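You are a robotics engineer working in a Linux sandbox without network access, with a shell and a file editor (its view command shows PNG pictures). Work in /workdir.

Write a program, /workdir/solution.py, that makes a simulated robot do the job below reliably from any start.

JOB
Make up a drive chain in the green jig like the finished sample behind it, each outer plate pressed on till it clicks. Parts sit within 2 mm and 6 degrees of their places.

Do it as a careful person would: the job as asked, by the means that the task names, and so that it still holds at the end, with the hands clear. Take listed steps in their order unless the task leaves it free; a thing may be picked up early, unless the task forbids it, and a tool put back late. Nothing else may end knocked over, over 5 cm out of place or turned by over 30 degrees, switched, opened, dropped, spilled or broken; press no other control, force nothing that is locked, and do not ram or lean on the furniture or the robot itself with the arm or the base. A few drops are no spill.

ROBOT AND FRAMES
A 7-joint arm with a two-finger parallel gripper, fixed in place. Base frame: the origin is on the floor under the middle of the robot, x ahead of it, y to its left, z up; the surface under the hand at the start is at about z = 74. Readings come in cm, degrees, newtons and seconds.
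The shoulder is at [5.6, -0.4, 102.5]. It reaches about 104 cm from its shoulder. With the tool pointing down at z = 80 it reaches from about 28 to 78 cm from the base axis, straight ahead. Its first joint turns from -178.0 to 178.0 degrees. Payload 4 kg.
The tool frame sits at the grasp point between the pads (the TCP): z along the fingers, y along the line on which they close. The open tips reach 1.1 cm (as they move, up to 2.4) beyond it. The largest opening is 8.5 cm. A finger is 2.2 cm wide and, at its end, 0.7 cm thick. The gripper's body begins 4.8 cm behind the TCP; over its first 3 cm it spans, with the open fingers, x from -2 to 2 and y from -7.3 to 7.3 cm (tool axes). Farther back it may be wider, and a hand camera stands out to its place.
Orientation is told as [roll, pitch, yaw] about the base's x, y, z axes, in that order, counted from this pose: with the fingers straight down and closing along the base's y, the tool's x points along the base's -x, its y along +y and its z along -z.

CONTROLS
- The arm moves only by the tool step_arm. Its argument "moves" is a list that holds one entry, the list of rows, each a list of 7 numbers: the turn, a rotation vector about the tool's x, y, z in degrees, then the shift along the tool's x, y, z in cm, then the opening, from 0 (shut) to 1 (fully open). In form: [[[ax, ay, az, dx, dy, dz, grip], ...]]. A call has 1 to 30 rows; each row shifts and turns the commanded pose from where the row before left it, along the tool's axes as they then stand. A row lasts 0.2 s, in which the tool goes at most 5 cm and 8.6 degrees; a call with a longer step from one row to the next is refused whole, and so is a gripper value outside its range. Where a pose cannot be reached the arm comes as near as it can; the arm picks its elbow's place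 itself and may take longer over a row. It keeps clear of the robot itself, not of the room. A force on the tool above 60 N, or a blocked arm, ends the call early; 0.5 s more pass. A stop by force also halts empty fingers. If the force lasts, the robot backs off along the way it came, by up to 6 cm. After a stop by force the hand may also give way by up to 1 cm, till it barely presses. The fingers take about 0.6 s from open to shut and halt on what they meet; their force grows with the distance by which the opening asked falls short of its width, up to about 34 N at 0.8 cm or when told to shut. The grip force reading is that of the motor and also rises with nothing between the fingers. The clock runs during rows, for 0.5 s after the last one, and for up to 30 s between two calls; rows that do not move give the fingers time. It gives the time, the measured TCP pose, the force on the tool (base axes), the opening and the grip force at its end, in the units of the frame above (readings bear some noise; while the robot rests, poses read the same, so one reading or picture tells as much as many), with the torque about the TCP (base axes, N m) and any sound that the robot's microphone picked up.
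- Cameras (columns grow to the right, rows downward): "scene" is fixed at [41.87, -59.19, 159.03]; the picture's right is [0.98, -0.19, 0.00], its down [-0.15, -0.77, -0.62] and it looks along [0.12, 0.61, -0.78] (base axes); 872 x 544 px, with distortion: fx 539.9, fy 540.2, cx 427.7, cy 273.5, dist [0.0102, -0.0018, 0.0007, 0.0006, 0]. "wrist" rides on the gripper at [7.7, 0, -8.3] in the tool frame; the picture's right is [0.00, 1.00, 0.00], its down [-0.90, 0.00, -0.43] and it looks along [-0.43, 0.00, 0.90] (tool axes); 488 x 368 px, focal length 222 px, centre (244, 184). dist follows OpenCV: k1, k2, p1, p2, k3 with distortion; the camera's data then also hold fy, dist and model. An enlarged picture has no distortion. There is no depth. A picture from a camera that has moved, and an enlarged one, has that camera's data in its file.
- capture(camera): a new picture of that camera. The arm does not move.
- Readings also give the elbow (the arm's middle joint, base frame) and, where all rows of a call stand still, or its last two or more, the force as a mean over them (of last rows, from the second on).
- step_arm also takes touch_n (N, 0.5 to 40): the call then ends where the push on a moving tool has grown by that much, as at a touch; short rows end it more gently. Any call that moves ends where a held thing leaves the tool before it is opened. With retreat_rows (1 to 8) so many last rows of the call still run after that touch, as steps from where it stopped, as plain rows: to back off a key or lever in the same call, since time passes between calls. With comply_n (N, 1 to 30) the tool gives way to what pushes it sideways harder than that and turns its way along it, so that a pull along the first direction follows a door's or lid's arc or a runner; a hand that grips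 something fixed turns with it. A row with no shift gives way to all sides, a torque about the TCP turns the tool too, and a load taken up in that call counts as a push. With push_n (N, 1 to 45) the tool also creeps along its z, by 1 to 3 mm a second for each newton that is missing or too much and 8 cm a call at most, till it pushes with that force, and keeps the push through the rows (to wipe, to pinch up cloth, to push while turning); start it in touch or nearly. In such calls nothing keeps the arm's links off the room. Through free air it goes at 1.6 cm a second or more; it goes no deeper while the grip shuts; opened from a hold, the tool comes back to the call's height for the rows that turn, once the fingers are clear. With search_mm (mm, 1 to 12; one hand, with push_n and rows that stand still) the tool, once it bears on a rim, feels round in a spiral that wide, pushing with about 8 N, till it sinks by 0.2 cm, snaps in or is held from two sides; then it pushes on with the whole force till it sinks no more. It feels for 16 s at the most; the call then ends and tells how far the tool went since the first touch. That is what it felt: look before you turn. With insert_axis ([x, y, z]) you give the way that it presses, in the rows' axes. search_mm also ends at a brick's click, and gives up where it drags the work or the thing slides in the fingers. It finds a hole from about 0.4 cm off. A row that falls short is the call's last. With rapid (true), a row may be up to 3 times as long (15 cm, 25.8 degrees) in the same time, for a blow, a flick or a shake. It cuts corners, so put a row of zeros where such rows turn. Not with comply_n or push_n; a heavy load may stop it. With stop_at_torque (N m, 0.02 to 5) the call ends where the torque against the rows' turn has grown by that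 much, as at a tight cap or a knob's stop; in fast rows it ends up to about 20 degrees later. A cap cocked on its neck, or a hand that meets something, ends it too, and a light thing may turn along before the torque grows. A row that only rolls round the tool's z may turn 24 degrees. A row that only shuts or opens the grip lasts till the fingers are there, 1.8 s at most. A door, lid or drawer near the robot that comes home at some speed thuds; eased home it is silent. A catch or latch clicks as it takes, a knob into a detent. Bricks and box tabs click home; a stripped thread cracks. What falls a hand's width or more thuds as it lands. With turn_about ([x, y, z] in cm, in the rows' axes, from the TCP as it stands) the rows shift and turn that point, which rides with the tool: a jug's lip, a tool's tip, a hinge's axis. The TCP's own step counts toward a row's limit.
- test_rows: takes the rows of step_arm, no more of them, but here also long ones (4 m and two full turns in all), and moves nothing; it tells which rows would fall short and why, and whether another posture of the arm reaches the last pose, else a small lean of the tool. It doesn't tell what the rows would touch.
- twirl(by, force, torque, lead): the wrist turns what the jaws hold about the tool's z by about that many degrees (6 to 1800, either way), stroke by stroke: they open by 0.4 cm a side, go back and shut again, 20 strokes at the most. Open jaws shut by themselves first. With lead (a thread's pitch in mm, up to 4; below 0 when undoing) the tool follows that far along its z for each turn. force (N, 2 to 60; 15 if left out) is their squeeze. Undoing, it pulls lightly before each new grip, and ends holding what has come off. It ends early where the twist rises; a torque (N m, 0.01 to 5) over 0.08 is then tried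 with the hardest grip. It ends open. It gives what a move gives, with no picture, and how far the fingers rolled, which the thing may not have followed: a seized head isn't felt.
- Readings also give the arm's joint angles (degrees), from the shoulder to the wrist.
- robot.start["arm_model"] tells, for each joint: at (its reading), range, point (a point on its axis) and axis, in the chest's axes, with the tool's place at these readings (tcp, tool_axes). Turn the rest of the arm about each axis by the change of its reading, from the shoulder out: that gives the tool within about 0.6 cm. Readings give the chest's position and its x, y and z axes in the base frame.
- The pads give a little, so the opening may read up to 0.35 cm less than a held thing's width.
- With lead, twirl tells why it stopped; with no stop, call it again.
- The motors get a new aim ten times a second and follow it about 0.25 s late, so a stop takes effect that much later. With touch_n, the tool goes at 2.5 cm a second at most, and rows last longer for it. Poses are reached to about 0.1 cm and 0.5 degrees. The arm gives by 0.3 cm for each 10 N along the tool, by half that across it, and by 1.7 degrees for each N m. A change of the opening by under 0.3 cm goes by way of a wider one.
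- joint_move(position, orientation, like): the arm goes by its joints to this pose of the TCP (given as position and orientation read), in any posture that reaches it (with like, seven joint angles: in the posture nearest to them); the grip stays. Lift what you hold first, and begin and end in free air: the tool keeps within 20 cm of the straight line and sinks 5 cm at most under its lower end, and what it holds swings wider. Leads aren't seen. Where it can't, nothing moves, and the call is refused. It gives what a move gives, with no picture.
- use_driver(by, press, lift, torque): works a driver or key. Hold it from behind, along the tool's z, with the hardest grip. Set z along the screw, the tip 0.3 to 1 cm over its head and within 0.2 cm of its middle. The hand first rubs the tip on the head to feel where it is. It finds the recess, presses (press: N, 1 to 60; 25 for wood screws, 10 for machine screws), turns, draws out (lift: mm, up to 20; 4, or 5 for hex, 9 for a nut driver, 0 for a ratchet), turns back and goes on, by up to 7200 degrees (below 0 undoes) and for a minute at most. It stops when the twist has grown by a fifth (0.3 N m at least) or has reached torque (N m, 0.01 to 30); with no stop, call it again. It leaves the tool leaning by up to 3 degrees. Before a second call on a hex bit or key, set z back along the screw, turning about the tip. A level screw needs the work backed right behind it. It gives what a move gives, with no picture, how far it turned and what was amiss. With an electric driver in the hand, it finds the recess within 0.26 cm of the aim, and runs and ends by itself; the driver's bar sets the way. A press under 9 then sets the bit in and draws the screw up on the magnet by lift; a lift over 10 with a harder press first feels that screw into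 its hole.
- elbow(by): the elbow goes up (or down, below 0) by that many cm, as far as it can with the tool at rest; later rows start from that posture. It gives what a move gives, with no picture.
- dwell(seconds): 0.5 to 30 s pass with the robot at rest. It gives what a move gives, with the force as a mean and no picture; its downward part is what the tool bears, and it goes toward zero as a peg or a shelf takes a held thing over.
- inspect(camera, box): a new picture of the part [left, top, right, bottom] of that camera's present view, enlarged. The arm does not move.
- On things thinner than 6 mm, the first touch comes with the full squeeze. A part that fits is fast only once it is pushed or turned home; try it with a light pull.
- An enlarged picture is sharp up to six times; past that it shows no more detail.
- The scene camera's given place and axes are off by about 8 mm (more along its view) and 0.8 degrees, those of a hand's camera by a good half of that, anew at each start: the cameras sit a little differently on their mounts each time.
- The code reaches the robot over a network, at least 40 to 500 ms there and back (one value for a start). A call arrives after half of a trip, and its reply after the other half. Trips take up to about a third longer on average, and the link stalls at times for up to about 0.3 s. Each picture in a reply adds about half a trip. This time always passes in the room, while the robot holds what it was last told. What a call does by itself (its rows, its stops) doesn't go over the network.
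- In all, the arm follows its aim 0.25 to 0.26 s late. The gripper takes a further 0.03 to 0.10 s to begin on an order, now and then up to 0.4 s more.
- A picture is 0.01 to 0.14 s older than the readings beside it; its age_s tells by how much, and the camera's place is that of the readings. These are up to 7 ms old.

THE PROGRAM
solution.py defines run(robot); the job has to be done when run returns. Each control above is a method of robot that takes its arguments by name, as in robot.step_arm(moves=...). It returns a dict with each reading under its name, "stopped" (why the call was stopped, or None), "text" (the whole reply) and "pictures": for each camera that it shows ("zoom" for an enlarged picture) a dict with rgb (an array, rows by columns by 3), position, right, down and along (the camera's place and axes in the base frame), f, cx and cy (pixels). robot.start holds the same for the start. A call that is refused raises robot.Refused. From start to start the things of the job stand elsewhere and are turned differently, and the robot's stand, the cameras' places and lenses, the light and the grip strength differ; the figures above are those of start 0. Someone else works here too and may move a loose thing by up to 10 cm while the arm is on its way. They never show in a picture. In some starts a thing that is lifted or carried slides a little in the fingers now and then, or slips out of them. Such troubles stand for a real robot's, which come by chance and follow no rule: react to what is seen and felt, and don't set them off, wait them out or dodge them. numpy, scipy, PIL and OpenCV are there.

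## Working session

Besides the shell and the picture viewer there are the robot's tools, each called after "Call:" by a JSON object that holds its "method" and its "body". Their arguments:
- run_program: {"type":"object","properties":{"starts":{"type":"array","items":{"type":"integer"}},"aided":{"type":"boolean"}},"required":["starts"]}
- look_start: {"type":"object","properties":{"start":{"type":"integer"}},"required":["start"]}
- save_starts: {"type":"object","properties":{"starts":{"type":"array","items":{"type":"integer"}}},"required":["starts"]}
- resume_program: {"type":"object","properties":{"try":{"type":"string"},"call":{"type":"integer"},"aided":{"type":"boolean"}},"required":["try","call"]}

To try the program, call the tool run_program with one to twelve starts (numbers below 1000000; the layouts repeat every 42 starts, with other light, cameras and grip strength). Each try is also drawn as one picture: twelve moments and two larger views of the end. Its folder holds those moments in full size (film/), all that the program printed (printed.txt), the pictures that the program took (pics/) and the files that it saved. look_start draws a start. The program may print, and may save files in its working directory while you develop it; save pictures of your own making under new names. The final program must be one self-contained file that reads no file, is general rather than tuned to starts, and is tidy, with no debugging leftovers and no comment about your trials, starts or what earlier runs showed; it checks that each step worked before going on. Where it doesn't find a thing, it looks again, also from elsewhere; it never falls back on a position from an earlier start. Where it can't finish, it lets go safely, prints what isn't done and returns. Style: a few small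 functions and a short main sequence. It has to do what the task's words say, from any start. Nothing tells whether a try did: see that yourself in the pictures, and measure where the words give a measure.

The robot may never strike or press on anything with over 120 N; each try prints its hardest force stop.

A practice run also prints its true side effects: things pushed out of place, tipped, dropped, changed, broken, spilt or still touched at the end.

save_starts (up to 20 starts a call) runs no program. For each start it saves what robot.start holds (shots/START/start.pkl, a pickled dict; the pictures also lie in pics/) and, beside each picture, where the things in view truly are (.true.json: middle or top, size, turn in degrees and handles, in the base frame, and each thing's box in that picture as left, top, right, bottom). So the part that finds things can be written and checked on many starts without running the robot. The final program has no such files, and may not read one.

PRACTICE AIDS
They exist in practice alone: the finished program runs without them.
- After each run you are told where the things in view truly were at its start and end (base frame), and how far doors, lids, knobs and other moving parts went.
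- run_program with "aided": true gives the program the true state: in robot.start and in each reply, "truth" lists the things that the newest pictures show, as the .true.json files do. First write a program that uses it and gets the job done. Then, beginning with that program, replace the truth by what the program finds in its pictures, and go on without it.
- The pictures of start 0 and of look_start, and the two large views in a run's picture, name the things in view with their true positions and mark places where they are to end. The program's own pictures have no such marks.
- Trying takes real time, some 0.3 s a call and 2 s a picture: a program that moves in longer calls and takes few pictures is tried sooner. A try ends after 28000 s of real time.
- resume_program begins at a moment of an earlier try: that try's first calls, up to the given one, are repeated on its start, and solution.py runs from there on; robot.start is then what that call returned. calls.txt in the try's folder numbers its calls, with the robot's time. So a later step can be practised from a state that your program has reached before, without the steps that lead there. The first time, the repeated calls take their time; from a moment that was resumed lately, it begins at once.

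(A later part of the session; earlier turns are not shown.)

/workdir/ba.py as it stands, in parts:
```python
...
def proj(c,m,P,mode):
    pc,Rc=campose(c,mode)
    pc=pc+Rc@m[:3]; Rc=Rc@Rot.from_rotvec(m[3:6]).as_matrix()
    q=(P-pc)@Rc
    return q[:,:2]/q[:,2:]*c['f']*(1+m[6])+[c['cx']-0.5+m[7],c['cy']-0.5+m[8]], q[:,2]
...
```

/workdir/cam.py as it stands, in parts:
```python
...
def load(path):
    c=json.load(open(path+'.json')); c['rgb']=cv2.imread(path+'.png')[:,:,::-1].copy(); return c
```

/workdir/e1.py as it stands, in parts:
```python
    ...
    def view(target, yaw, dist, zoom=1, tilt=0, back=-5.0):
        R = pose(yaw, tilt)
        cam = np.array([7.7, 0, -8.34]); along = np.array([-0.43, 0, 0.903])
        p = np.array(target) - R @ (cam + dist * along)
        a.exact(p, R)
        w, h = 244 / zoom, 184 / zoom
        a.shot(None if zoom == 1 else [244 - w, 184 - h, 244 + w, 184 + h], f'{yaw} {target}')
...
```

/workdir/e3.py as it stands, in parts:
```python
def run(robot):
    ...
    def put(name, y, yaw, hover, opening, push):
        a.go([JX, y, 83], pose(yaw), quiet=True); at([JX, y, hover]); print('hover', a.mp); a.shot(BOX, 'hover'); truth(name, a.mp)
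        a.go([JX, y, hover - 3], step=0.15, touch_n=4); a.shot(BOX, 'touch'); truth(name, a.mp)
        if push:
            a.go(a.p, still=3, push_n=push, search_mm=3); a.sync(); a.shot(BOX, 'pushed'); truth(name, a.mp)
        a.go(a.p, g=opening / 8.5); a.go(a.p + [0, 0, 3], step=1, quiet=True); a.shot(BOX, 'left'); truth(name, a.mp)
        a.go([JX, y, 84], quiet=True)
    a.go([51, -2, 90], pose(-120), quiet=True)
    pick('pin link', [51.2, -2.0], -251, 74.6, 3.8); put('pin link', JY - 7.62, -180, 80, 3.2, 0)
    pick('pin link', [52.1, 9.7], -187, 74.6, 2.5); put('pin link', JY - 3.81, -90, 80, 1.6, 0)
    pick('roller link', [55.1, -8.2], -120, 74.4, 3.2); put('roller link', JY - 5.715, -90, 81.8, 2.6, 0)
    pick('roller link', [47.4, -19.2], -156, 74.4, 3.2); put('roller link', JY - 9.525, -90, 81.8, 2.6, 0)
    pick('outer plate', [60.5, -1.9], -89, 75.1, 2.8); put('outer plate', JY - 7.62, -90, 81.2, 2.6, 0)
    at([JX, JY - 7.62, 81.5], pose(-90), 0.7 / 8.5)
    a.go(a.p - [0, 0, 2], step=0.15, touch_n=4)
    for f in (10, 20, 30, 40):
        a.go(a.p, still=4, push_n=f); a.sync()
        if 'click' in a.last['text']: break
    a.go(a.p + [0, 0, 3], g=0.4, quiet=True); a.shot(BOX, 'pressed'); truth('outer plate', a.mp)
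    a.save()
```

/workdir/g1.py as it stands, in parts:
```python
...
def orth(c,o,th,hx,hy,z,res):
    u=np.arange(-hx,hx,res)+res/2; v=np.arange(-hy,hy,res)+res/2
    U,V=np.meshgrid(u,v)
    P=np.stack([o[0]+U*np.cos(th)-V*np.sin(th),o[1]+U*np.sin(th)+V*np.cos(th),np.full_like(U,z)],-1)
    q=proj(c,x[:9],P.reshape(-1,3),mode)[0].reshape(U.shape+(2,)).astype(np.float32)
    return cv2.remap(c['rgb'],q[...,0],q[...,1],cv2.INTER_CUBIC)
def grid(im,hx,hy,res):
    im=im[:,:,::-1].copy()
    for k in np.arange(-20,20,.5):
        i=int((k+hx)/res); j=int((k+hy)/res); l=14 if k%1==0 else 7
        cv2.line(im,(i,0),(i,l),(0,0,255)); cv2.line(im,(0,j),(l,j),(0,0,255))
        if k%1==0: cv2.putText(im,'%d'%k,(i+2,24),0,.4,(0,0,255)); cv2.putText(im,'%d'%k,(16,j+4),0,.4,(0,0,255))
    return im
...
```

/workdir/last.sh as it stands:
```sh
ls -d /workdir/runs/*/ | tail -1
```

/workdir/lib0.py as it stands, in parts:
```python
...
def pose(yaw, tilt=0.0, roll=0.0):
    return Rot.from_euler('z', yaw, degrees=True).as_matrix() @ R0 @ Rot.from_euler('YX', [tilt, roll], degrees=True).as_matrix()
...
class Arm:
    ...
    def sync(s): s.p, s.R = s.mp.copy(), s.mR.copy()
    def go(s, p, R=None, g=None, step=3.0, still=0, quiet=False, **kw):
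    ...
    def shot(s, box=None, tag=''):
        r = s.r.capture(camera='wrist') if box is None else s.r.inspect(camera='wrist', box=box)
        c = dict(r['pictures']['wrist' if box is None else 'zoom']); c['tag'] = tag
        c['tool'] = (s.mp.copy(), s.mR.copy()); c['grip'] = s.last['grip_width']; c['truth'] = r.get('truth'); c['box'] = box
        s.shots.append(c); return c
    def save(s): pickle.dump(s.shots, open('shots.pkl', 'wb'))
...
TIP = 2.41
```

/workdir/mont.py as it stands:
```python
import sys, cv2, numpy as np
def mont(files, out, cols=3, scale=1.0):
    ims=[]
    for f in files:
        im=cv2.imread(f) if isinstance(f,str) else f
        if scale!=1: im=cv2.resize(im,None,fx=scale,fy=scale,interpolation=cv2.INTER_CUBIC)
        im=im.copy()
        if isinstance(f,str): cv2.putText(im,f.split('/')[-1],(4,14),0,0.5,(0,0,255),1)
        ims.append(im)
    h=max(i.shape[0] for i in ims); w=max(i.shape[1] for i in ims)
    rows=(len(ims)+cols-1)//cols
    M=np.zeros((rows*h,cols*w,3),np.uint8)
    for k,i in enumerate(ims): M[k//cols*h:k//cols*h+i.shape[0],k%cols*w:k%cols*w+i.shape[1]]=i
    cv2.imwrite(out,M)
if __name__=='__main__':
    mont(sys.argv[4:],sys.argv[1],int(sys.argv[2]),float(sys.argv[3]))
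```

```bash
cd /workdir; cat > e5.py <<'EOF'
def run(robot):
    a = Arm(robot)
    JX, JY = 69.02, 1.968
    BOX = [183, 180, 305, 272]
    def truth(name, near, tag=''):
        t = [x for x in a.shot(BOX, tag)['truth'] if x['name'] == name]
        if t:
            x = min(t, key=lambda x: np.linalg.norm(np.array(x['centre'][:2]) - near[:2]))
            print('   truth', tag, x['centre'], x['yaw'], x['tilt'], x['foot_top_z']); return np.array(x['centre'])
    def at(p, R=None, g=None):
        R = a.R if R is None else R; p = np.array(p, float)
        a.go(p, R, g, still=1, quiet=True)
        for k in range(5):
            e = a.mp - p; off = np.abs(e) > [.06, .06, .08]
            if not off.any(): break
            a.p = np.where(off, a.mp, a.p); a.go(p, R, quiet=True, comply_n=25)
        print('   at', k, np.round(a.mp - p, 2))
    def pick(name, xy, yaw, tipz, opening):
        a.go([*xy, 81], pose(yaw), opening / 8.5, quiet=True); at([*xy, tipz + TIP + .6]); at([*xy, tipz + TIP])
        a.go(a.p, g=0, quiet=True); a.go([*xy, 82], step=1.5, still=1, quiet=True); truth(name, a.mp, 'held')
    def put(name, y, hover, opening, off, **kw):
        a.go([JX, y, 82.5], pose(-90), quiet=True); at([JX + off[0], y + off[1], hover]); truth(name, a.mp, 'hover')
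        if 'push_n' in kw: a.go(a.p, still=8, **kw); a.sync()
        else: a.go(a.p - [0, 0, 2.6], step=0.2, **kw)
        truth(name, a.mp, 'down')
        a.go(a.p, g=opening / 8.5, quiet=True); a.go(a.p + [0, 0, 3], step=1, quiet=True); truth(name, a.mp, 'left')
    a.go([51, -2, 90], pose(-120), quiet=True)
    pick('pin link', [51.2, -2.0], -161, 74.6, 2.5); put('pin link', JY - 7.62, 80.1, 1.6, (0, 0), touch_n=5, comply_n=1.5)
    pick('pin link', [52.1, 9.7], -187, 74.6, 2.5); put('pin link', JY - 3.81, 80.1, 1.6, (0.15, .15), push_n=8, search_mm=3)
    pick('roller link', [55.1, -8.2], -120, 74.4, 3.2); put('roller link', JY - 5.715, 81.8, 2.6, (0.15, .15), push_n=8, search_mm=3)
    pick('roller link', [47.4, -19.2], -156, 74.4, 3.2); put('roller link', JY - 9.525, 81.8, 2.6, (0, 0), touch_n=5, comply_n=1.5)
    pick('outer plate', [60.54, -1.9], -89, 75.1, 2.8); put('outer plate', JY - 7.62, 81.3, 2.6, (0, 0), touch_n=5, comply_n=1.5)
    at([JX, JY - 7.62, 81.3], pose(-90), 0.75 / 8.5)
    a.go(a.p - [0, 0, 2], step=0.15, touch_n=4, comply_n=2)
    for f in (10, 15, 20, 25, 30, 35, 40, 45):
        a.go(a.p, still=4, push_n=f, comply_n=2); a.sync()
        if 'click' in a.last['text']: print(a.last['text'], list(a.last)); break
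    a.go(a.p + [0, 0, 4], quiet=True); a.go(a.p, g=1, quiet=True); truth('outer plate', a.mp, 'pressed')
    for p, yaw, tilt in (([72, -12, 88], -90, 0), ([74, 14, 88], -90, 0), ([72, 2, 88], -30, 0), ([72, -22, 86], -270, 0)):
        a.go(p, pose(yaw, tilt), still=2, quiet=True); a.shot(None, 'sample')
    for yaw, g in ((-191, 0.3), (-101, 0.3), (-101, 1), (-101, 0.07)):
        a.go([55, -30, 100], pose(yaw), g, still=4, quiet=True)
        c = dict(robot.inspect(camera='scene', box=[330, 130, 700, 400])['pictures']['zoom']); c['tool'] = (a.mp, a.mR); c['tag'] = 'gripper'; a.shots.append(c)
    a.save()
EOF
cat lib0.py e5.py > solution.py
```

```text
(no output)
```

Call:
{"method": "run_program", "body": {"starts": [0], "aided": true}}

```text
start 0: the program ran to its end; ended at 202 s after 127 calls; force stops 0; side effects: none; picture: runs/008_start0/film.png
truly, at the start (base frame, cm): pin link middle [52.1, 9.7, 75.1], turned -7.0 degrees; pin link middle [75.8, -2.2, 75.1], turned 140.0 degrees; pin link middle [51.2, -2.0, 75.1], turned -161.0 degrees; pin link middle [54.6, 34.0, 75.1], turned 133.0 degrees; pin link middle [47.6, 15.1, 75.1], turned 104.0 degrees; roller link middle [55.1, -8.2, 74.7], turned -120.0 degrees; roller link middle [75.6, -8.6, 74.7], turned -156.0 degrees; roller link middle [84.6, -16.0, 74.7], turned -7.0 degrees; roller link middle [47.4, -19.2, 74.7], turned -156.0 degrees; roller link middle [49.6, -33.7, 74.7], turned -177.0 degrees; roller link middle [74.5, 14.5, 74.7], turned 141.0 degrees; outer plate middle [60.3, 11.3, 75.3], turned -89.0 degrees; outer plate middle [60.4, 4.7, 75.3], turned -89.0 degrees; outer plate middle [60.5, -1.9, 75.3], turned -89.0 degrees; outer plate middle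 [60.7, -8.5, 75.3], turned -89.0 degrees; outer plate middle [60.8, -15.1, 75.3], turned -89.0 degrees
truly, at the end (base frame, cm): pin link middle [75.8, -2.2, 75.1], turned 140.0 degrees; roller link middle [75.6, -8.6, 74.7], turned -156.0 degrees; roller link middle [84.6, -16.0, 74.7], turned -7.0 degrees; roller link middle [49.6, -33.7, 74.7], turned -177.0 degrees; outer plate middle [60.3, 11.3, 75.3], turned -89.0 degrees; outer plate middle [60.4, 4.7, 75.3], turned -89.0 degrees; outer plate middle [60.8, -15.1, 75.3], turned -89.0 degrees; plate rail middle [60.5, -1.9, 74.6], turned -89.0 degrees
now lies on the row's line, as far along as the tool got
   truth down [69.0, -5.7, 78.3] -90.0 1 [78.2, 78.5]
   truth left [69.0, -5.7, 78.3] -90.0 0 [78.2, 78.4]
   at 1 [0.05 0.   0.04]
go [69.02 -5.65 79.3 ] -> time: 153.6 | position: [69.04, -5.63, 80.76] | orientation: [0.1, 0.0, -90.1] | force: [-0.7, 0.0, 0.0] | grip_width: 0.85 | grip_force: 0.3 | heard: snap | stopped in row 7: the force on the tool changed by as much as was asked; the commanded pose now lies on the row's line, as far along as the tool got | stopped stopped in row 7: the force on the tool changed by as much as was asked; the commanded pose now lies on the row's line, as far along as the tool got
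go [69.04 -5.63 80.76] -> time: 156.1 | position: [69.19, -5.63, 80.73] | orientation: [0.6, -0.1, -90.1] | force: [-1.2, 0.2, 10.6] | mean force: [-2.34, -0.13, 8.84] | grip_width: 0.8 | grip_force: 1.0 | stopped None
go [69.19 -5.63 80.73] -> time: 158.0 | position: [69.19, -5.63, 80.72] | orientation: [0.5, 0.0, -90.1] | force: [-2.8, 0.0, 14.0] | mean force: [-2.36, 0.75, 13.39] | grip_width: 0.8 | grip_force: 1.3 | stopped None
go [69.19 -5.63 80.72] -> time: 159.9 | position: [69.21, -5.64, 80.71] | orientation: [0.2, 0.0, -90.2] | force: [-2.4, 0.2, 20.1] | mean force: [-3.09, 0.21, 18.95] | grip_width: 0.82 | grip_force: 0.6 | stopped None
go [69.21 -5.64 80.71] -> time: 161.8 | position: [69.21, -5.64, 80.7] | orientation: [0.2, 0.0, -90.2] | force: [-2.7, 0.6, 24.6] | mean force: [-2.25, 0.43, 23.49] | grip_width: 0.82 | grip_force: 0.9 | stopped None
go [69.21 -5.64 80.7 ] -> time: 163.8 | position: [69.22, -5.62, 80.69] | orientation: [-0.1, -0.3, -90.3] | force: [-1.9, -0.1, 28.5] | mean force: [-2.37, -0.05, 28.6] | grip_width: 0.82 | grip_force: 1.2 | stopped None
go [69.22 -5.62 80.69] -> time: 166.2 | position: [69.07, -5.62, 80.71] | orientation: [-0.1, 0.0, -90.2] | force: [-2.8, 0.0, 34.8] | mean force: [-2.17, -0.3, 33.96] | grip_width: 0.58 | grip_force: 14.6 | stopped None
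go [69.07 -5.62 80.71] -> time: 168.1 | position: [69.07, -5.61, 80.71] | orientation: [-0.1, -0.2, -90.3] | force: [-1.4, 0.6, 39.2] | mean force: [-1.91, 0.14, 38.97] | grip_width: 0.58 | grip_force: 14.4 | stopped None
go [69.07 -5.61 80.71] -> time: 170.0 | position: [69.06, -5.61, 80.7] | orientation: [0.1, -0.2, -90.3] | force: [-0.4, -0.1, 45.4] | mean force: [-1.58, -0.01, 43.87] | grip_width: 0.58 | grip_force: 14.1 | stopped None
   truth pressed [69.0, -5.6, 78.2] -90.0 0 [78.1, 78.3]
```

```bash
cd /workdir; sed "s/ \+/ /g; s/| stopped.*//; s/time: [0-9.]* | //; s/position: //; s/orientation: //" $(sh last.sh)printed.txt | head -32 | cut -c1-330
```

```text
 at 1 [ 0.01 0.04 -0.01]
 at 2 [-0.04 0.02 0.07]
 truth held [51.2, -2.1, 80.1] -161.0 0 [79.0, 81.3]
 at 3 [-0.05 -0.05 0.03]
 truth hover [69.0, -5.6, 78.2] -90.0 0 [77.1, 79.3]
go [69.02 -5.65 77.5 ] -> [69.03, -5.65, 79.45] | [0.0, -0.3, -90.1] | force: [-0.2, 0.8, 1.3] | grip_width: 0.59 | grip_force: 32.5 
 truth down [69.0, -5.6, 77.5] -90.0 0 [76.4, 78.6]
 truth left [69.0, -5.6, 77.5] -90.0 0 [76.4, 78.6]
 at 1 [0.01 0.01 0.05]
 at 1 [ 0.04 -0.01 0. ]
 truth held [52.2, 9.6, 80.1] -7.0 0 [79.0, 81.2]
 at 2 [-0.03 -0.03 0.01]
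 truth hover [69.1, -1.7, 78.2] 90.0 0 [77.1, 79.3]
go [69.17 -1.69 80.1 ] -> [69.05, -1.77, 79.42] | [-0.3, 0.0, -89.9] | force: [-1.0, 0.5, 0.9] | mean force: [-0.16, -0.04, 7.42] | grip_width: 0.59 | grip_force: 32.5 | the tool went since the first touch: [-0.14, -0.1, -0.22] 
 truth down [69.0, -1.8, 77.5] 90.0 0 [76.4, 78.6]
 truth left [69.0, -1.8, 77.5] 90.0 0 [76.4, 78.6]
 at 2 [-0.01 0.06 0. ]
 at 0 [-0.01 0.01 0.02]
 truth held [54.9, -8.1, 79.8] -120.0 0 [79.1, 80.5]
 at 1 [-0.01 0.03 0.02]
 truth hover [69.1, -3.6, 79.7] -90.0 0 [79.0, 80.5]
go [69.17 -3.6 81.8 ] -> [68.95, -3.79, 79.43] | [0.2, -0.1, -90.1] | force: [-0.6, 0.5, 0.5] | mean force: [-0.37, 0.02, 5.59] | grip_width: 1.81 | grip_force: 33.6 | the tool went since the first touch: [-0.21, -0.18, -1.97] 
 truth down [69.0, -3.8, 77.3] -90.0 0 [76.6, 78.1]
 truth left [69.0, -3.8, 77.4] -90.0 0 [76.6, 78.1]
 at 0 [ 0. -0.05 -0.03]
 at 1 [0.05 0. 0.02]
 truth held [47.4, -19.4, 80.0] -156.0 0 [79.3, 80.7]
 at 4 [ 0.03 0.06 -0.03]
 truth hover [69.0, -7.6, 79.7] -90.0 0 [79.0, 80.4]
go [69.02 -7.56 79.2 ] -> [68.98, -7.52, 79.43] | [0.2, -0.1, -90.1] | force: [-0.8, -0.3, 3.0] | grip_width: 1.8 | grip_force: 33.9 
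 truth down [69.0, -7.6, 77.3] -90.0 0 [76.6, 78.1]
 truth left [69.0, -7.6, 77.4] -90.0 0 [76.6, 78.1]
```

```bash
cd /workdir; sed "s/ \+/ /g; s/| stopped.*//; s/time: [0-9.]* | //; s/position: //; s/orientation: //" $(sh last.sh)printed.txt | sed -n 33,39p | cut -c1-230; python3 -c "
import pickle, numpy as np, cv2
from mont import mont
S=pickle.load(open('runs/008_start0/shots.pkl','rb'))
print([(i,c['tag']) for i,c in enumerate(S)][-12:])
mont([S[i]['rgb'][:,:,::-1] for i in (19,20,21,22,23,24)],'v/a.png',3,1)
mont([S[i]['rgb'][:,:,::-1] for i in (25,26,27,28)],'v/b.png',2,.75)
"
```

```text
 at 2 [0.02 0. 0.04]
 at 3 [ 0.04 0.05 -0.04]
 truth held [60.6, -1.9, 79.9] -89.0 1 [79.8, 80.1]
 at 3 [ 0.05 -0.03 -0.08]
 truth hover [69.1, -5.7, 79.1] -90.0 1 [79.0, 79.3]
go [69.02 -5.65 78.7 ] -> [68.99, -5.63, 80.43] | [0.2, 0.0, -90.1] | force: [0.0, -0.9, 0.0] | grip_width: 1.54 | grip_force: 33.8 
 truth down [69.0, -5.7, 78.3] -90.0 1 [78.2, 78.5]
[(17, 'hover'), (18, 'down'), (19, 'left'), (20, 'pressed'), (21, 'sample'), (22, 'sample'), (23, 'sample'), (24, 'sample'), (25, 'gripper'), (26, 'gripper'), (27, 'gripper'), (28, 'gripper')]
```

View /workdir/v/a.png

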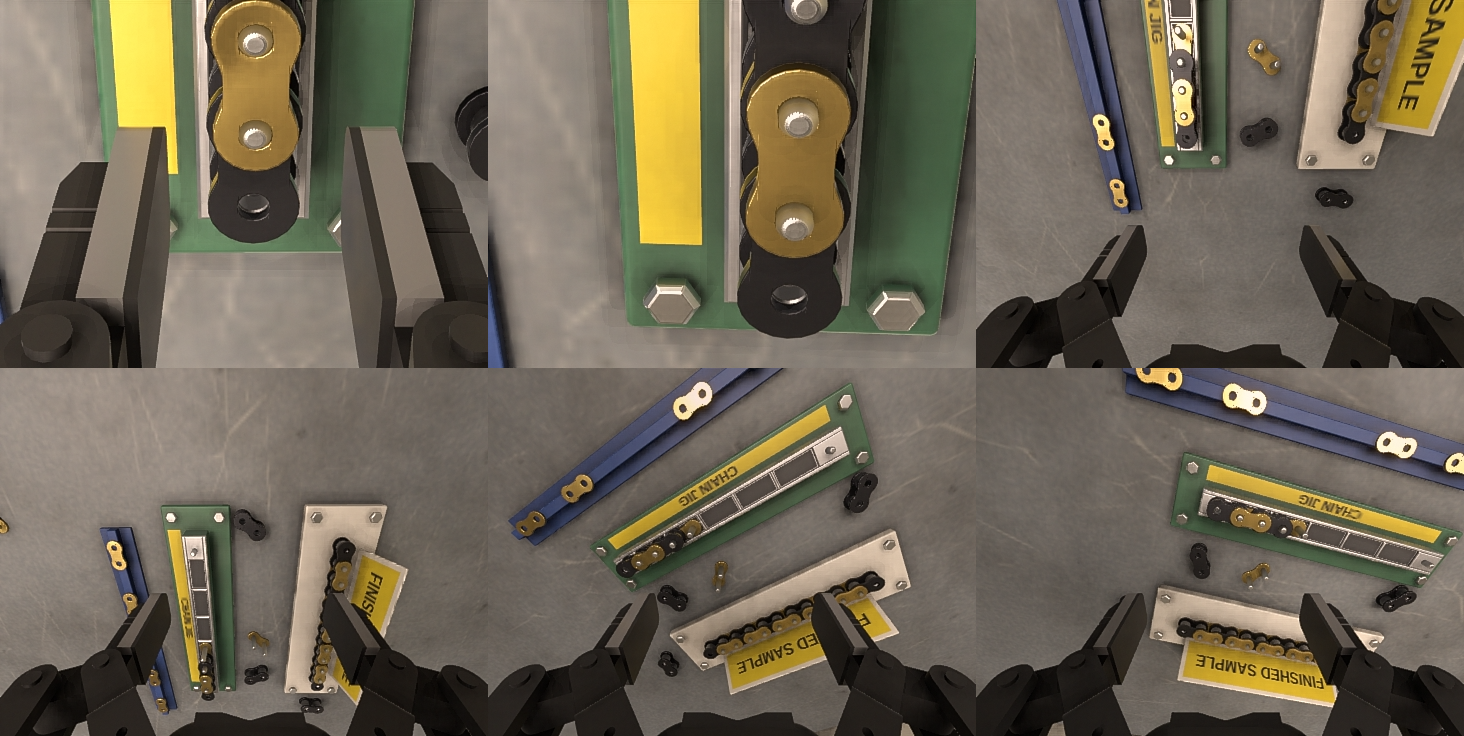

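View /workdir/v/b.png

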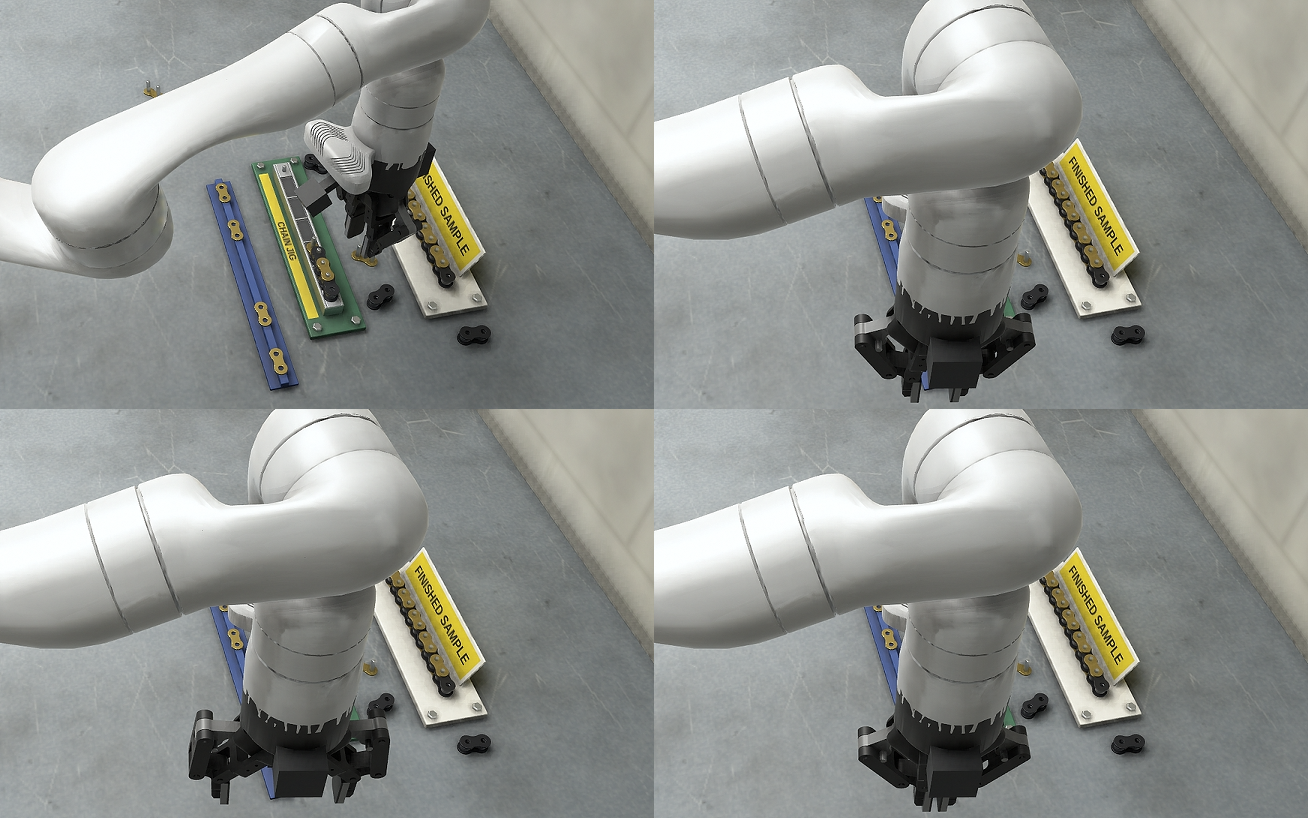

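```bash
cd /workdir; cat > g2.py <<'EOF'
from g1 import *
T=pickle.load(open('runs/008_start0/shots.pkl','rb'))
J=np.array([69.02,1.968,74])
def tri(obs,z=None):
    f=lambda p: np.concatenate([proj(T[i],x[:9],np.array([[p[0],p[1],p[2] if z is None else z]]),mode)[0][0]-uv for i,uv in obs])
    r=least_squares(f,[80,0,76.]); p=r.x.copy()
    if z is not None: p[2]=z
    return np.round(p-J,2),np.round(np.abs(r.fun).max(),1)
print('sign top -',tri([(21,(458,135)),(23,(242,325)),(24,(202,335))]))
print('sign top +',tri([(22,(407,200)),(23,(411,261))]))
print('sign bottom -',tri([(21,(398,127)),(23,(236,289))]))
print('board near -',tri([(21,(322,169)),(23,(181,266)),(24,(182,219))]))
print('board near +',tri([(22,(305,137)),(23,(405,162))]))
print('board far +',tri([(22,(387,138)),(23,(422,224))]))
print('jig',tri([(22,(162,138))],74.6),tri([(22,(229,139))],74.6),tri([(21,(184,167))],74.6),tri([(21,(249,167))],74.6))
print('rail',tri([(22,(100,161))],74.3),tri([(22,(130,160))],74.3),tri([(21,(139,211))],74.3),tri([(21,(165,208))],74.3))
ims=[]
ims.append(grid(orth(S[16],(60.53,-1.9),np.radians(91),2.3,1.4,75.41,.008),2.3,1.4,.008))
ims.append(grid(orth(S[21],(60.53,-1.9),np.radians(91),2.3,1.4,75.41,.008),2.3,1.4,.008))
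ims.append(grid(orth(S[18],(55.1,-8.2),np.radians(-120),2.3,1.4,75.43,.008),2.3,1.4,.008))
ims.append(grid(orth(S[17],(51.2,-2),np.radians(-161),2.3,1.4,74.22,.008),2.3,1.4,.008))
mont(ims,'v/a.png',2)
EOF
python3 g2.py | tail -8
```

```text
sign top - (array([17.68, -9.37,  7.25]), np.float64(13.6))
sign top + (array([19.16, 10.11,  5.13]), np.float64(1.7))
sign bottom - (array([ 17.41, -10.05,   1.15]), np.float64(1.1))
board near - (array([ 11.03, -14.5 ,   0.52]), np.float64(0.5))
board near + (array([10.99, 14.46,  0.36]), np.float64(0.5))
board far + (array([19.08, 14.28,  0.75]), np.float64(3.4))
jig (array([-3.23, 14.49,  0.6 ]), np.float64(0.0)) (array([ 3.4 , 14.37,  0.6 ]), np.float64(0.0)) (array([ -3.5 , -14.27,   0.6 ]), np.float64(0.0)) (array([  3.35, -14.29,   0.6 ]), np.float64(0.0))
rail (array([-10.28,  12.  ,   0.3 ]), np.float64(0.0)) (array([-7.08, 12.11,  0.3 ]), np.float64(0.0)) (array([ -9.56, -19.91,   0.3 ]), np.float64(0.0)) (array([ -6.43, -19.5 ,   0.3 ]), np.float64(0.0))
```

View /workdir/v/a.png

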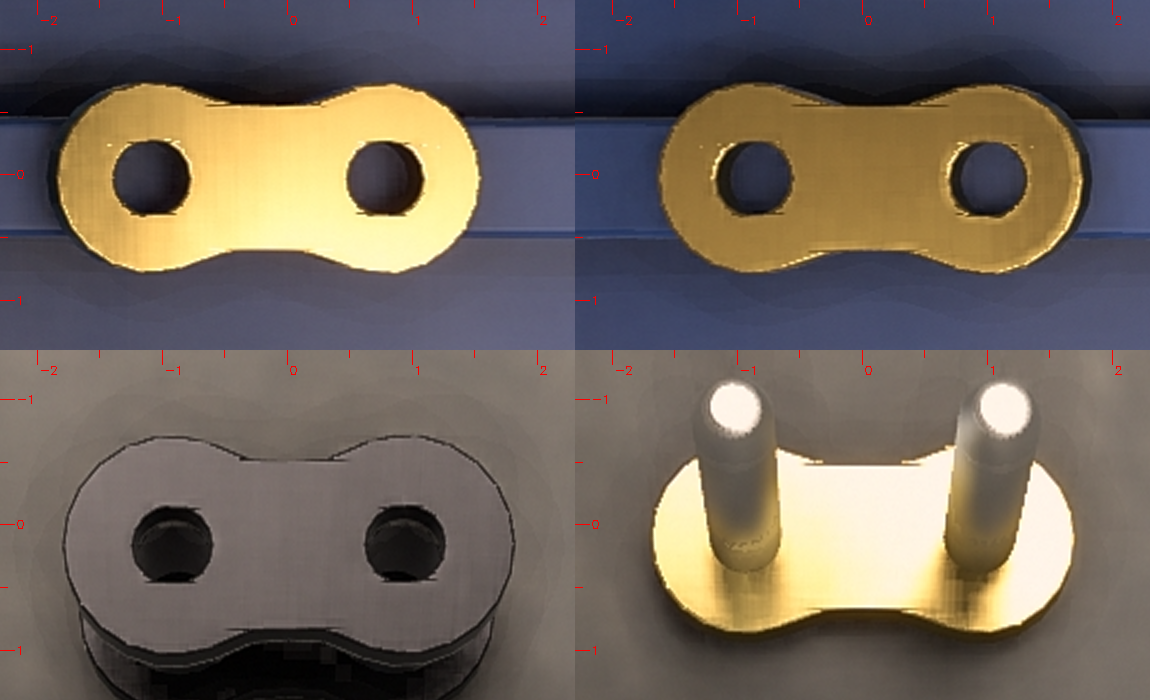

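```bash
mkdir -p /workdir/src; cd /workdir; cat > src/a_base.py <<'EOF'
"""Make up a roller chain in the jig: pin links first, then roller links, then the outer plates.

Poses are 4x4 matrices, lengths are in cm and angles in degrees. A part's frame lies in the middle
of its underside, x along it. The jig's frame lies on the table under the middle pocket, x along
the chain and y toward the finished sample.
"""
from collections import namedtuple
from itertools import product

import cv2
import numpy as np
from numpy.linalg import inv, norm
from scipy.ndimage import gaussian_filter1d, map_coordinates
from scipy.optimize import least_squares
from scipy.spatial.transform import Rotation

TABLE_Z = 74.0
PITCH = 1.905
PLATE = 0.23                        # thickness of every side plate
POCKET_Z, WALL_Z = 2.4, 2.64        # pocket floor and rim above the table
LABEL = np.array([0, -2.45, 0.82])  # middle of the yellow label in the jig's frame
LABEL_HALF = np.array([12.0, 0.66])
RIB_Z = 1.2                         # the outer plates lie this high on their rail
TIP = 2.41                          # the fingertips reach this far past the TCP
FULL_OPENING = 8.5
DOWN = np.diag([-1.0, 1.0, -1.0, 1.0])


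class Trouble(Exception):
    """A step did not work out."""


# ---------------------------------------------------------------- geometry

def shift(x=0.0, y=0.0, z=0.0):
    pose = np.eye(4)
    pose[:3, 3] = x, y, z
    return pose


def turn(yaw=0.0, pitch=0.0, roll=0.0):
    pose = np.eye(4)
    pose[:3, :3] = Rotation.from_euler('ZYX', [yaw, pitch, roll], degrees=True).as_matrix()
    return pose


def poses_from(numbers):
    """Poses from rows of x, y, z, yaw, pitch, roll."""
    poses = np.tile(np.eye(4), (len(numbers), 1, 1))
    poses[:, :3, :3] = Rotation.from_euler('ZYX', numbers[:, 3:], degrees=True).as_matrix()
    poses[:, :3, 3] = numbers[:, :3]
    return poses


def numbers_of(pose):
    return np.r_[pose[:3, 3], Rotation.from_matrix(pose[:3, :3]).as_euler('ZYX', degrees=True)]


def apply(pose, points):
    return np.asarray(points, float) @ np.swapaxes(pose[..., :3, :3], -1, -2) + (
        pose[:3, 3] if pose.ndim == 2 else pose[:, None, :3, 3])


def wrap(angle, period=360):
    return (angle + period / 2) % period - period / 2


def heading(vector):
    return np.degrees(np.arctan2(vector[1], vector[0]))


def apart(a, b):
    """Level distance between two poses."""
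    return norm(a[:2, 3] - b[:2, 3])


def corners(low, high):
    return np.array(list(product(*zip(low, high))), float)


EOF
cat > src/b_view.py <<'EOF'
# ---------------------------------------------------------------- pictures

class View:
    """A picture and where its camera stood."""

    def __init__(self, picture, mount):
        axes = np.column_stack([picture['right'], picture['down'], picture['along']])
        self.told = shift(*picture['position'])
        self.told[:3, :3] = Rotation.from_matrix(axes).as_matrix()
        self.pose = self.told @ mount
        self.rgb = picture['rgb'].astype(np.float32)
        self.f = picture['f']
        self.centre = np.array([picture['cx'], picture['cy']]) - 0.5

    def project(self, points):
        seen = apply(inv(self.pose), points)
        return seen[..., :2] / np.maximum(seen[..., 2:], 0.01) * self.f + self.centre

    def on_plane(self, pixels, z):
        flat = (np.asarray(pixels, float) - self.centre) / self.f
        rays = np.concatenate([flat, np.ones_like(flat[..., :1])], -1) @ self.pose[:3, :3].T
        return self.pose[:3, 3] + rays * (z - self.pose[2, 3]) / np.minimum(rays[..., 2:], -0.01)

    def scale(self, point):
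        """Pixels to the cm at that point."""
        return self.f / max(apply(inv(self.pose), point)[2], 1.0)

    def tints(self):
        """How green, yellow and blue each pixel is beside the grey table, and how bright."""
        smooth = cv2.GaussianBlur(self.rgb, (0, 0), 0.7)
        lit = smooth[smooth.sum(2) > np.percentile(smooth.sum(2), 35)]
        r, g, b = np.moveaxis(smooth / np.median(lit, axis=0), 2, 0)
        level = (r + g + b) / 3
        green = np.minimum(g - r, 2 * (g - b)) / (level + 0.15)
        yellow = (np.minimum(r, 1.2 * g) - b) / (level + 0.15)
        blue = (b - np.maximum(r, g)) / (level + 0.15)
        return green, yellow, blue, level


def spot_jig(view):
    """The best fit of a green base with a yellow strip in a picture: (score, pose)."""
    cell = 0.4
    xs = np.arange(-100, 100, cell)
    grid = np.stack(np.meshgrid(xs, xs, [TABLE_Z + LABEL[2]], indexing='ij'), -1)[:, :, 0]
    pixels = np.clip(view.project(grid), -9, 9999).astype(np.float32)
    green, yellow = (cv2.remap(np.clip(tint / full - 0.3, 0, 1), pixels, None, cv2.INTER_LINEAR)
                     for tint, full in zip(view.tints(), (0.2, 0.5)))
    near = np.arange(-42, 43) * cell
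    near = np.stack(np.meshgrid(near, near, [0], indexing='ij'), -1)[:, :, 0]
    best = (0.0, None)
    for yaw in range(0, 360, 3):
        x, y, _ = np.moveaxis(apply(turn(-yaw), near), 2, 0)
        base = (abs(x) < 14.4) & (abs(y) < 3.4)
        strip = (abs(x) < LABEL_HALF[0]) & (abs(y - LABEL[1]) < LABEL_HALF[1])
        frame = base & ~strip & ((abs(x) > 12) | (abs(y) > 1.3))
        around = (abs(x) < 16) & (abs(y) < 5) & ~base
        scores = [cv2.filter2D(tint, -1, np.float32(inside / inside.sum() - around / around.sum()))
                  for tint, inside in ((green, frame), (yellow, strip))]
        score = np.sqrt(np.maximum(scores[0], 0) * np.maximum(scores[1], 0))
        i, j = np.unravel_index(score.argmax(), score.shape)
        if score[i, j] > best[0]:
            best = (score[i, j], shift(xs[i], xs[j], TABLE_Z) @ turn(yaw))
    return best


EOF
cat > t_jig.py <<'EOF'
exec(open('src/a_base.py').read()+open('src/b_view.py').read())
import pickle, json, time
out={}
for s in range(40):
    d=pickle.load(open(f'shots/{s}/start.pkl','rb')); t0=time.time()
    r=[spot_jig(View(d['pictures'][c],np.eye(4))) for c in ('wrist','scene')]
    sc,J=r[0] if r[0][0]>0.3 else max(r,key=lambda x:x[0])
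    t=json.load(open(f'shots/{s}/pics/000_scene.true.json'))['things']
    q=np.array([apply(inv(J),x['centre'])[:2] for x in t if 'link' in x['name']])
    out[s]=J
    print(s,*[f'{a:.2f} {np.round(numbers_of(b)[[0,1,3]],1)}' for a,b in r],[tuple(np.round(p).astype(int).tolist()) for p in q if p[1]>10 and abs(p[0])<19],d['chest position'] if s%10==0 else '')
print(time.time()-t0)
pickle.dump(out,open('jigs.pkl','wb'))
EOF
python3 t_jig.py
```

```text
Still running in the background as job /tmp/bash_jobs.1000/c5bd9a4cbe01 (pid 1835).
```

```bash
cd /workdir; cat /tmp/bash_jobs.1000/c5bd9a4cbe01/stdout; top -bn1 | head -10
```

```text
top - 23:56:32 up  1:14,  0 users,  load average: 1.36, 1.03, 0.60
Tasks: 83 total, 2 running, 81 sleep, 0 d-sleep, 0 stopped, 0 zombie
%Cpu(s): 51.2 us,  0.0 sy,  0.0 ni, 44.2 id,  0.0 wa,  0.0 hi,  0.0 si,  4.7 st 
MiB Mem :   3984.8 total,   3631.4 free,    358.3 used,    211.4 buff/cache     
MiB Swap:      0.0 total,      0.0 free,      0.0 used.   3626.5 avail Mem 

  PID USER      PR  NI    VIRT    RES    SHR S  %CPU  %MEM     TIME+ COMMAND
 1841 agent     20   0  596144 127092  55552 R  97.5   3.1   9:39.43 python3.13
    1 root      10 -10   67108  13036  10208 S   0.0   0.3   0:20.42 process_a+
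    2 root      20   0       0      0      0 S   0.0   0.0   0:00.00 kthreadd
```

```bash
cd /workdir; kill -- -$(cat /tmp/bash_jobs.1000/c5bd9a4cbe01/pid); python3 - <<'EOF'
s=open('src/b_view.py').read()
i=s.index('def spot_jig')
s=s[:i]+'''def table_grid(xs, ys, z):
    return np.stack(np.meshgrid(xs, ys, [z], indexing='ij'), -1)[:, :, 0]


def spot_jig(view):
    """The best fit of a green base with a yellow strip in a picture: (score, pose)."""
    tints = [np.clip(tint / full - 0.3, 0, 1) for tint, full in zip(view.tints(), (0.2, 0.5))]

    def from_above(grid):
        pixels = np.clip(view.project(grid), -9, 9999).astype(np.float32)
        return [cv2.remap(tint, pixels, None, cv2.INTER_LINEAR) for tint in tints]

    span, near = np.arange(-100, 100, 0.5), np.arange(-16, 16.1, 0.4)
    green, yellow = from_above(table_grid(span, span, TABLE_Z))
    both = cv2.GaussianBlur(cv2.blur(green, (9, 9)) * cv2.blur(yellow, (9, 9)), (0, 0), 10)
    i, j = np.unravel_index(both.argmax(), both.shape)
    grid = table_grid(span[i] + 2 * near[0] + 0.4 * np.arange(160),
                      span[j] + 2 * near[0] + 0.4 * np.arange(160), TABLE_Z + LABEL[2])
    green, yellow = from_above(grid)
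    best = (0.0, None)
    for yaw in range(0, 360, 3):
        x, y, _ = np.moveaxis(apply(turn(-yaw), table_grid(near, near, 0)), 2, 0)
        base = (abs(x) < 14.4) & (abs(y) < 3.4)
        strip = (abs(x) < LABEL_HALF[0]) & (abs(y - LABEL[1]) < LABEL_HALF[1])
        frame = base & ~strip & ((abs(x) > 12) | (abs(y) > 1.3))
        around = (abs(x) < 16) & (abs(y) < 5) & ~base
        scores = [cv2.filter2D(tint, -1, np.float32(inside / inside.sum() - around / around.sum()))
                  for tint, inside in ((green, frame), (yellow, strip))]
        score = np.sqrt(np.maximum(scores[0], 0) * np.maximum(scores[1], 0))
        i, j = np.unravel_index(score.argmax(), score.shape)
        if score[i, j] > best[0]:
            best = (score[i, j], shift(*grid[i, j, :2], TABLE_Z) @ turn(yaw))
    return best


'''
s=s.replace("span[i] + 2 * near[0] + 0.4 * np.arange(160),\n                      span[j] + 2 * near[0] + 0.4 * np.arange(160), TABLE_Z","span[i] + np.arange(-28, 28, 0.4), span[j] + np.arange(-28, 28, 0.4),\n                      TABLE_Z")
open('src/b_view.py','w').write(s)
s=open('src/a_base.py').read()
s=s.replace('''    return np.asarray(points, float) @ np.swapaxes(pose[..., :3, :3], -1, -2) + (
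        pose[:3, 3] if pose.ndim == 2 else pose[:, None, :3, 3])
''','''    """The points moved by a pose, or by each of a stack of poses."""
    points = np.asarray(points, float)
    moved = points.reshape(-1, 3) @ np.swapaxes(pose[..., :3, :3], -1, -2) + pose[..., None, :3, 3]
    return moved.reshape(pose.shape[:-2] + points.shape)
''')
open('src/a_base.py','w').write(s)
EOF
timeout 500 python3 -u t_jig.py
```

```text
0 0.40 [ 69.1   2.5 -90. ] 0.60 [ 68.1   0.7 -90. ] [(18, 16)] [0.01, 0.02, 102.48]
1 0.52 [ 64.9   7.3 -90. ] 0.58 [ 63.1   7.3 -90. ] [] 
2 0.29 [ 64.  37. -90.] 0.72 [ 62.7  36.5 -90. ] [(14, 11)] 
3 0.46 [ 63.5   2.7 -90. ] 0.61 [ 65.1   3.6 -90. ] [] 
4 0.45 [ 64.7  17.5 -90. ] 0.59 [ 65.1  18.8 -90. ] [] 
5 0.28 [ 68.7  12.3 -90. ] 0.67 [ 69.8  13.1 -90. ] [] 
6 0.30 [ 69.3  11.9 -90. ] 0.76 [ 68.6  15.1 -90. ] [] 
7 0.35 [ 68.6  -2.7 -90. ] 0.60 [ 68.5  -2.7 -90. ] [] 
8 0.43 [ 68.6   7.4 -90. ] 0.50 [ 68.6   4.5 -90. ] [(-16, 11)] 
9 0.49 [ 63.6  11.5 -90. ] 0.39 [ 63.7  12.4 -90. ] [] 
10 0.35 [ 64.5   7.1 -90. ] 0.68 [ 65.    6.2 -90. ] [] [-0.01, -0.02, 102.47]
11 0.27 [ 67.9   3.1 -90. ] 0.49 [ 68.6   1.5 -90. ] [] 
12 0.34 [ 70.1  11.7 -90. ] 0.71 [ 68.1  11.3 -90. ] [] 
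13 0.34 [ 64.2   7.4 -90. ] 0.73 [ 64.   7. -90.] [(18, 15)] 
14 0.19 [ 68.1   2.  -90. ] 0.75 [ 69.7   3.2 -90. ] [] 
15 0.35 [ 68.7  12.5 -90. ] 0.70 [ 68.5  10.8 -90. ] [(14, 10)] 
16 0.41 [ 69.1  -3.  -90. ] 0.55 [ 69.6  -0.9 -90. ] [(-16, 15)] 
17 0.32 [ 68.8  12.5 -90. ] 0.61 [ 68.9  11.5 -90. ] [] 
18 0.52 [ 64.7  12.4 -90. ] 0.37 [ 64.6  14.4 -90. ] [] 
19 0.28 [ 64.1  -0.5 -87. ] 0.55 [ 63.6  -3.9 -90. ] [(18, 17)] 
20 0.53 [  36.1  -53.5 -135. ] 0.54 [  37.6  -54.9 -135. ] [(-9, 11), (-15, 13)] [-0.01, -0.01, 102.48]
21 0.39 [ 64.2   7.6 -90. ] 0.38 [ 64.    7.6 -90. ] [] 
22 0.44 [ 69.1   2.6 -90. ] 0.71 [ 68.5   2.5 -90. ] [] 
23 0.33 [ 63.7  -2.7 -90. ] 0.60 [ 61.7  -5.  -90. ] [] 
24 0.43 [ 68.7  12.1 -90. ] 0.71 [ 69.6  11.6 -90. ] [] 
25 0.49 [ 64.6  12.5 -90. ] 0.63 [ 64.5  12.5 -90. ] [] 
26 0.30 [ 63.2   7.9 -90. ] 0.66 [ 63.2   4.5 -90. ] [] 
27 0.37 [ 63.3  -2.5 -90. ] 0.58 [ 63.5  -2.  -90. ] [(18, 12)] 
28 0.35 [ 64.1   2.3 -90. ] 0.63 [ 64.6   4.6 -90. ] [] 
29 0.48 [ 63.7  17.6 -90. ] 0.66 [ 63.2  18.3 -90. ] [] 
30 0.49 [ 63.7   7.2 -90. ] 0.56 [ 63.7   6.2 -90. ] [] [0.0, 0.0, 102.47]
31 0.25 [  37.7  -53.8 -135. ] 0.38 [  35.9  -56.1 -135. ] [] 
32 0.56 [ 63.9  12.3 -90. ] 0.52 [ 64.1  12.3 -90. ] [(17, 12)] 
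33 0.49 [ 63.7  26.7 -90. ] 0.75 [ 64.5  29.8 -90. ] [(10, 21)] 
34 0.34 [ 68.3   2.7 -90. ] 0.46 [ 69.6   2.2 -90. ] [(-13, 10)] 
35 0.41 [ 63.6  12.2 -90. ] 0.60 [ 62.6  11.6 -90. ] [] 
36 0.34 [ 69.2   2.8 -90. ] 0.34 [ 70.1   3.8 -90. ] [] 
37 0.56 [ 63.5   6.3 -90. ] 0.74 [ 64.1   8.8 -90. ] [] 
38 0.25 [ 68.8  12.5 -90. ] 0.56 [ 68.2  13.5 -90. ] [(-16, 11)] 
39 0.27 [ 63.1   2.6 -90. ] 0.42 [ 66.2   1.9 -90. ] [] 
2.9883315563201904
```

```bash
cd /workdir; cat > t_s.py <<'EOF'
exec(open('src/a_base.py').read()+open('src/b_view.py').read())
import pickle
from mont import mont
ims=[]
for s in (20,34,15,2,33,31,16,38,13,8,19,32):
    d=pickle.load(open(f'shots/{s}/start.pkl','rb'))
    v=View(d['pictures']['scene'],np.eye(4)); J=spot_jig(v)[1]
    g=apply(J,table_grid(np.arange(-22,22,.125),np.arange(-6,26,.125),0.8))
    im=cv2.remap(v.rgb,v.project(g).astype(np.float32),None,cv2.INTER_CUBIC).transpose(1,0,2).clip(0,255).astype(np.uint8)[:,:,::-1].copy()
    cv2.rectangle(im,(int((22-14.45)*8),17*8),(int((22+14.45)*8),25*8),(0,0,255)); cv2.putText(im,str(s),(3,14),0,.5,(0,0,255))
    ims.append(im)
mont(ims,'v/a.png',4)
EOF
python3 t_s.py
```

```text
(no output)
```

View /workdir/v/a.png

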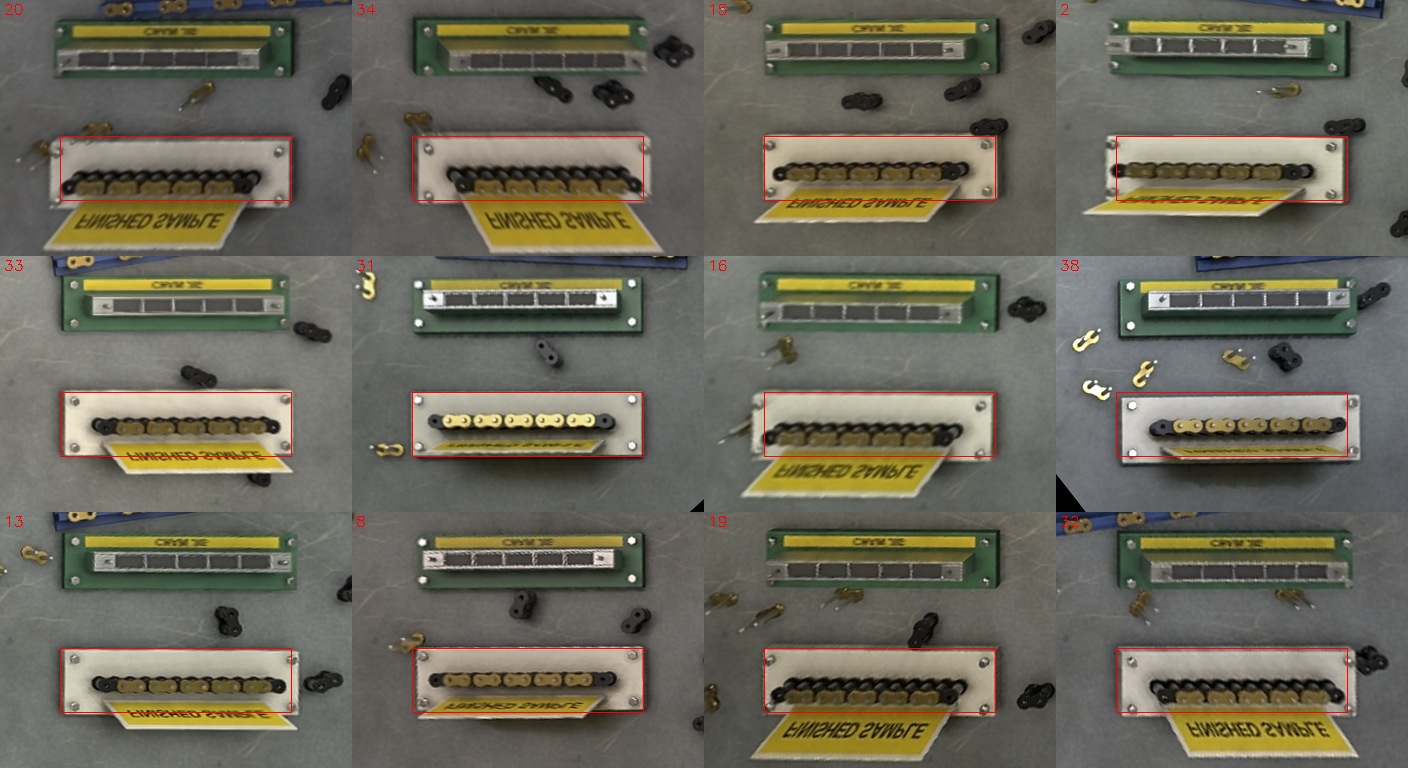

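```bash
cd /workdir; cat > e6.py <<'EOF'
def run(robot):
    a = Arm(robot)
    c = robot.start['pictures']['scene']
    P = np.array([50, -22, 100.])
    al = P - 5 * c['down'] - c['position']; al /= np.linalg.norm(al)
    z = c['down'] - al * (al @ c['down']); z /= np.linalg.norm(z); x = np.cross(al, z)
    R1 = np.column_stack([x, al, z])
    a.go(P, pose(-90), 0.3, quiet=True)
    for R, g in ((R1, 0.3), (R1 @ Rot.from_euler('z', 90, degrees=True).as_matrix(), 0.3), (R1 @ Rot.from_euler('z', 90, degrees=True).as_matrix(), 0.55)):
        a.go(P, R, g, still=4)
        q = a.mp - 6 * a.mR[:, 2] - c['position']; u = c['f'] * (q @ c['right']) / (q @ c['along']) + c['cx']; v = c['f'] * (q @ c['down']) / (q @ c['along']) + c['cy']
        s = dict(robot.inspect(camera='scene', box=[int(u - 150), int(v - 100), int(u + 150), int(v + 100)])['pictures']['zoom']); s['tool'] = (a.mp, a.mR); a.shots.append(s)
    a.save()
EOF
cat lib0.py e6.py > solution.py
```

```text
(no output)
```

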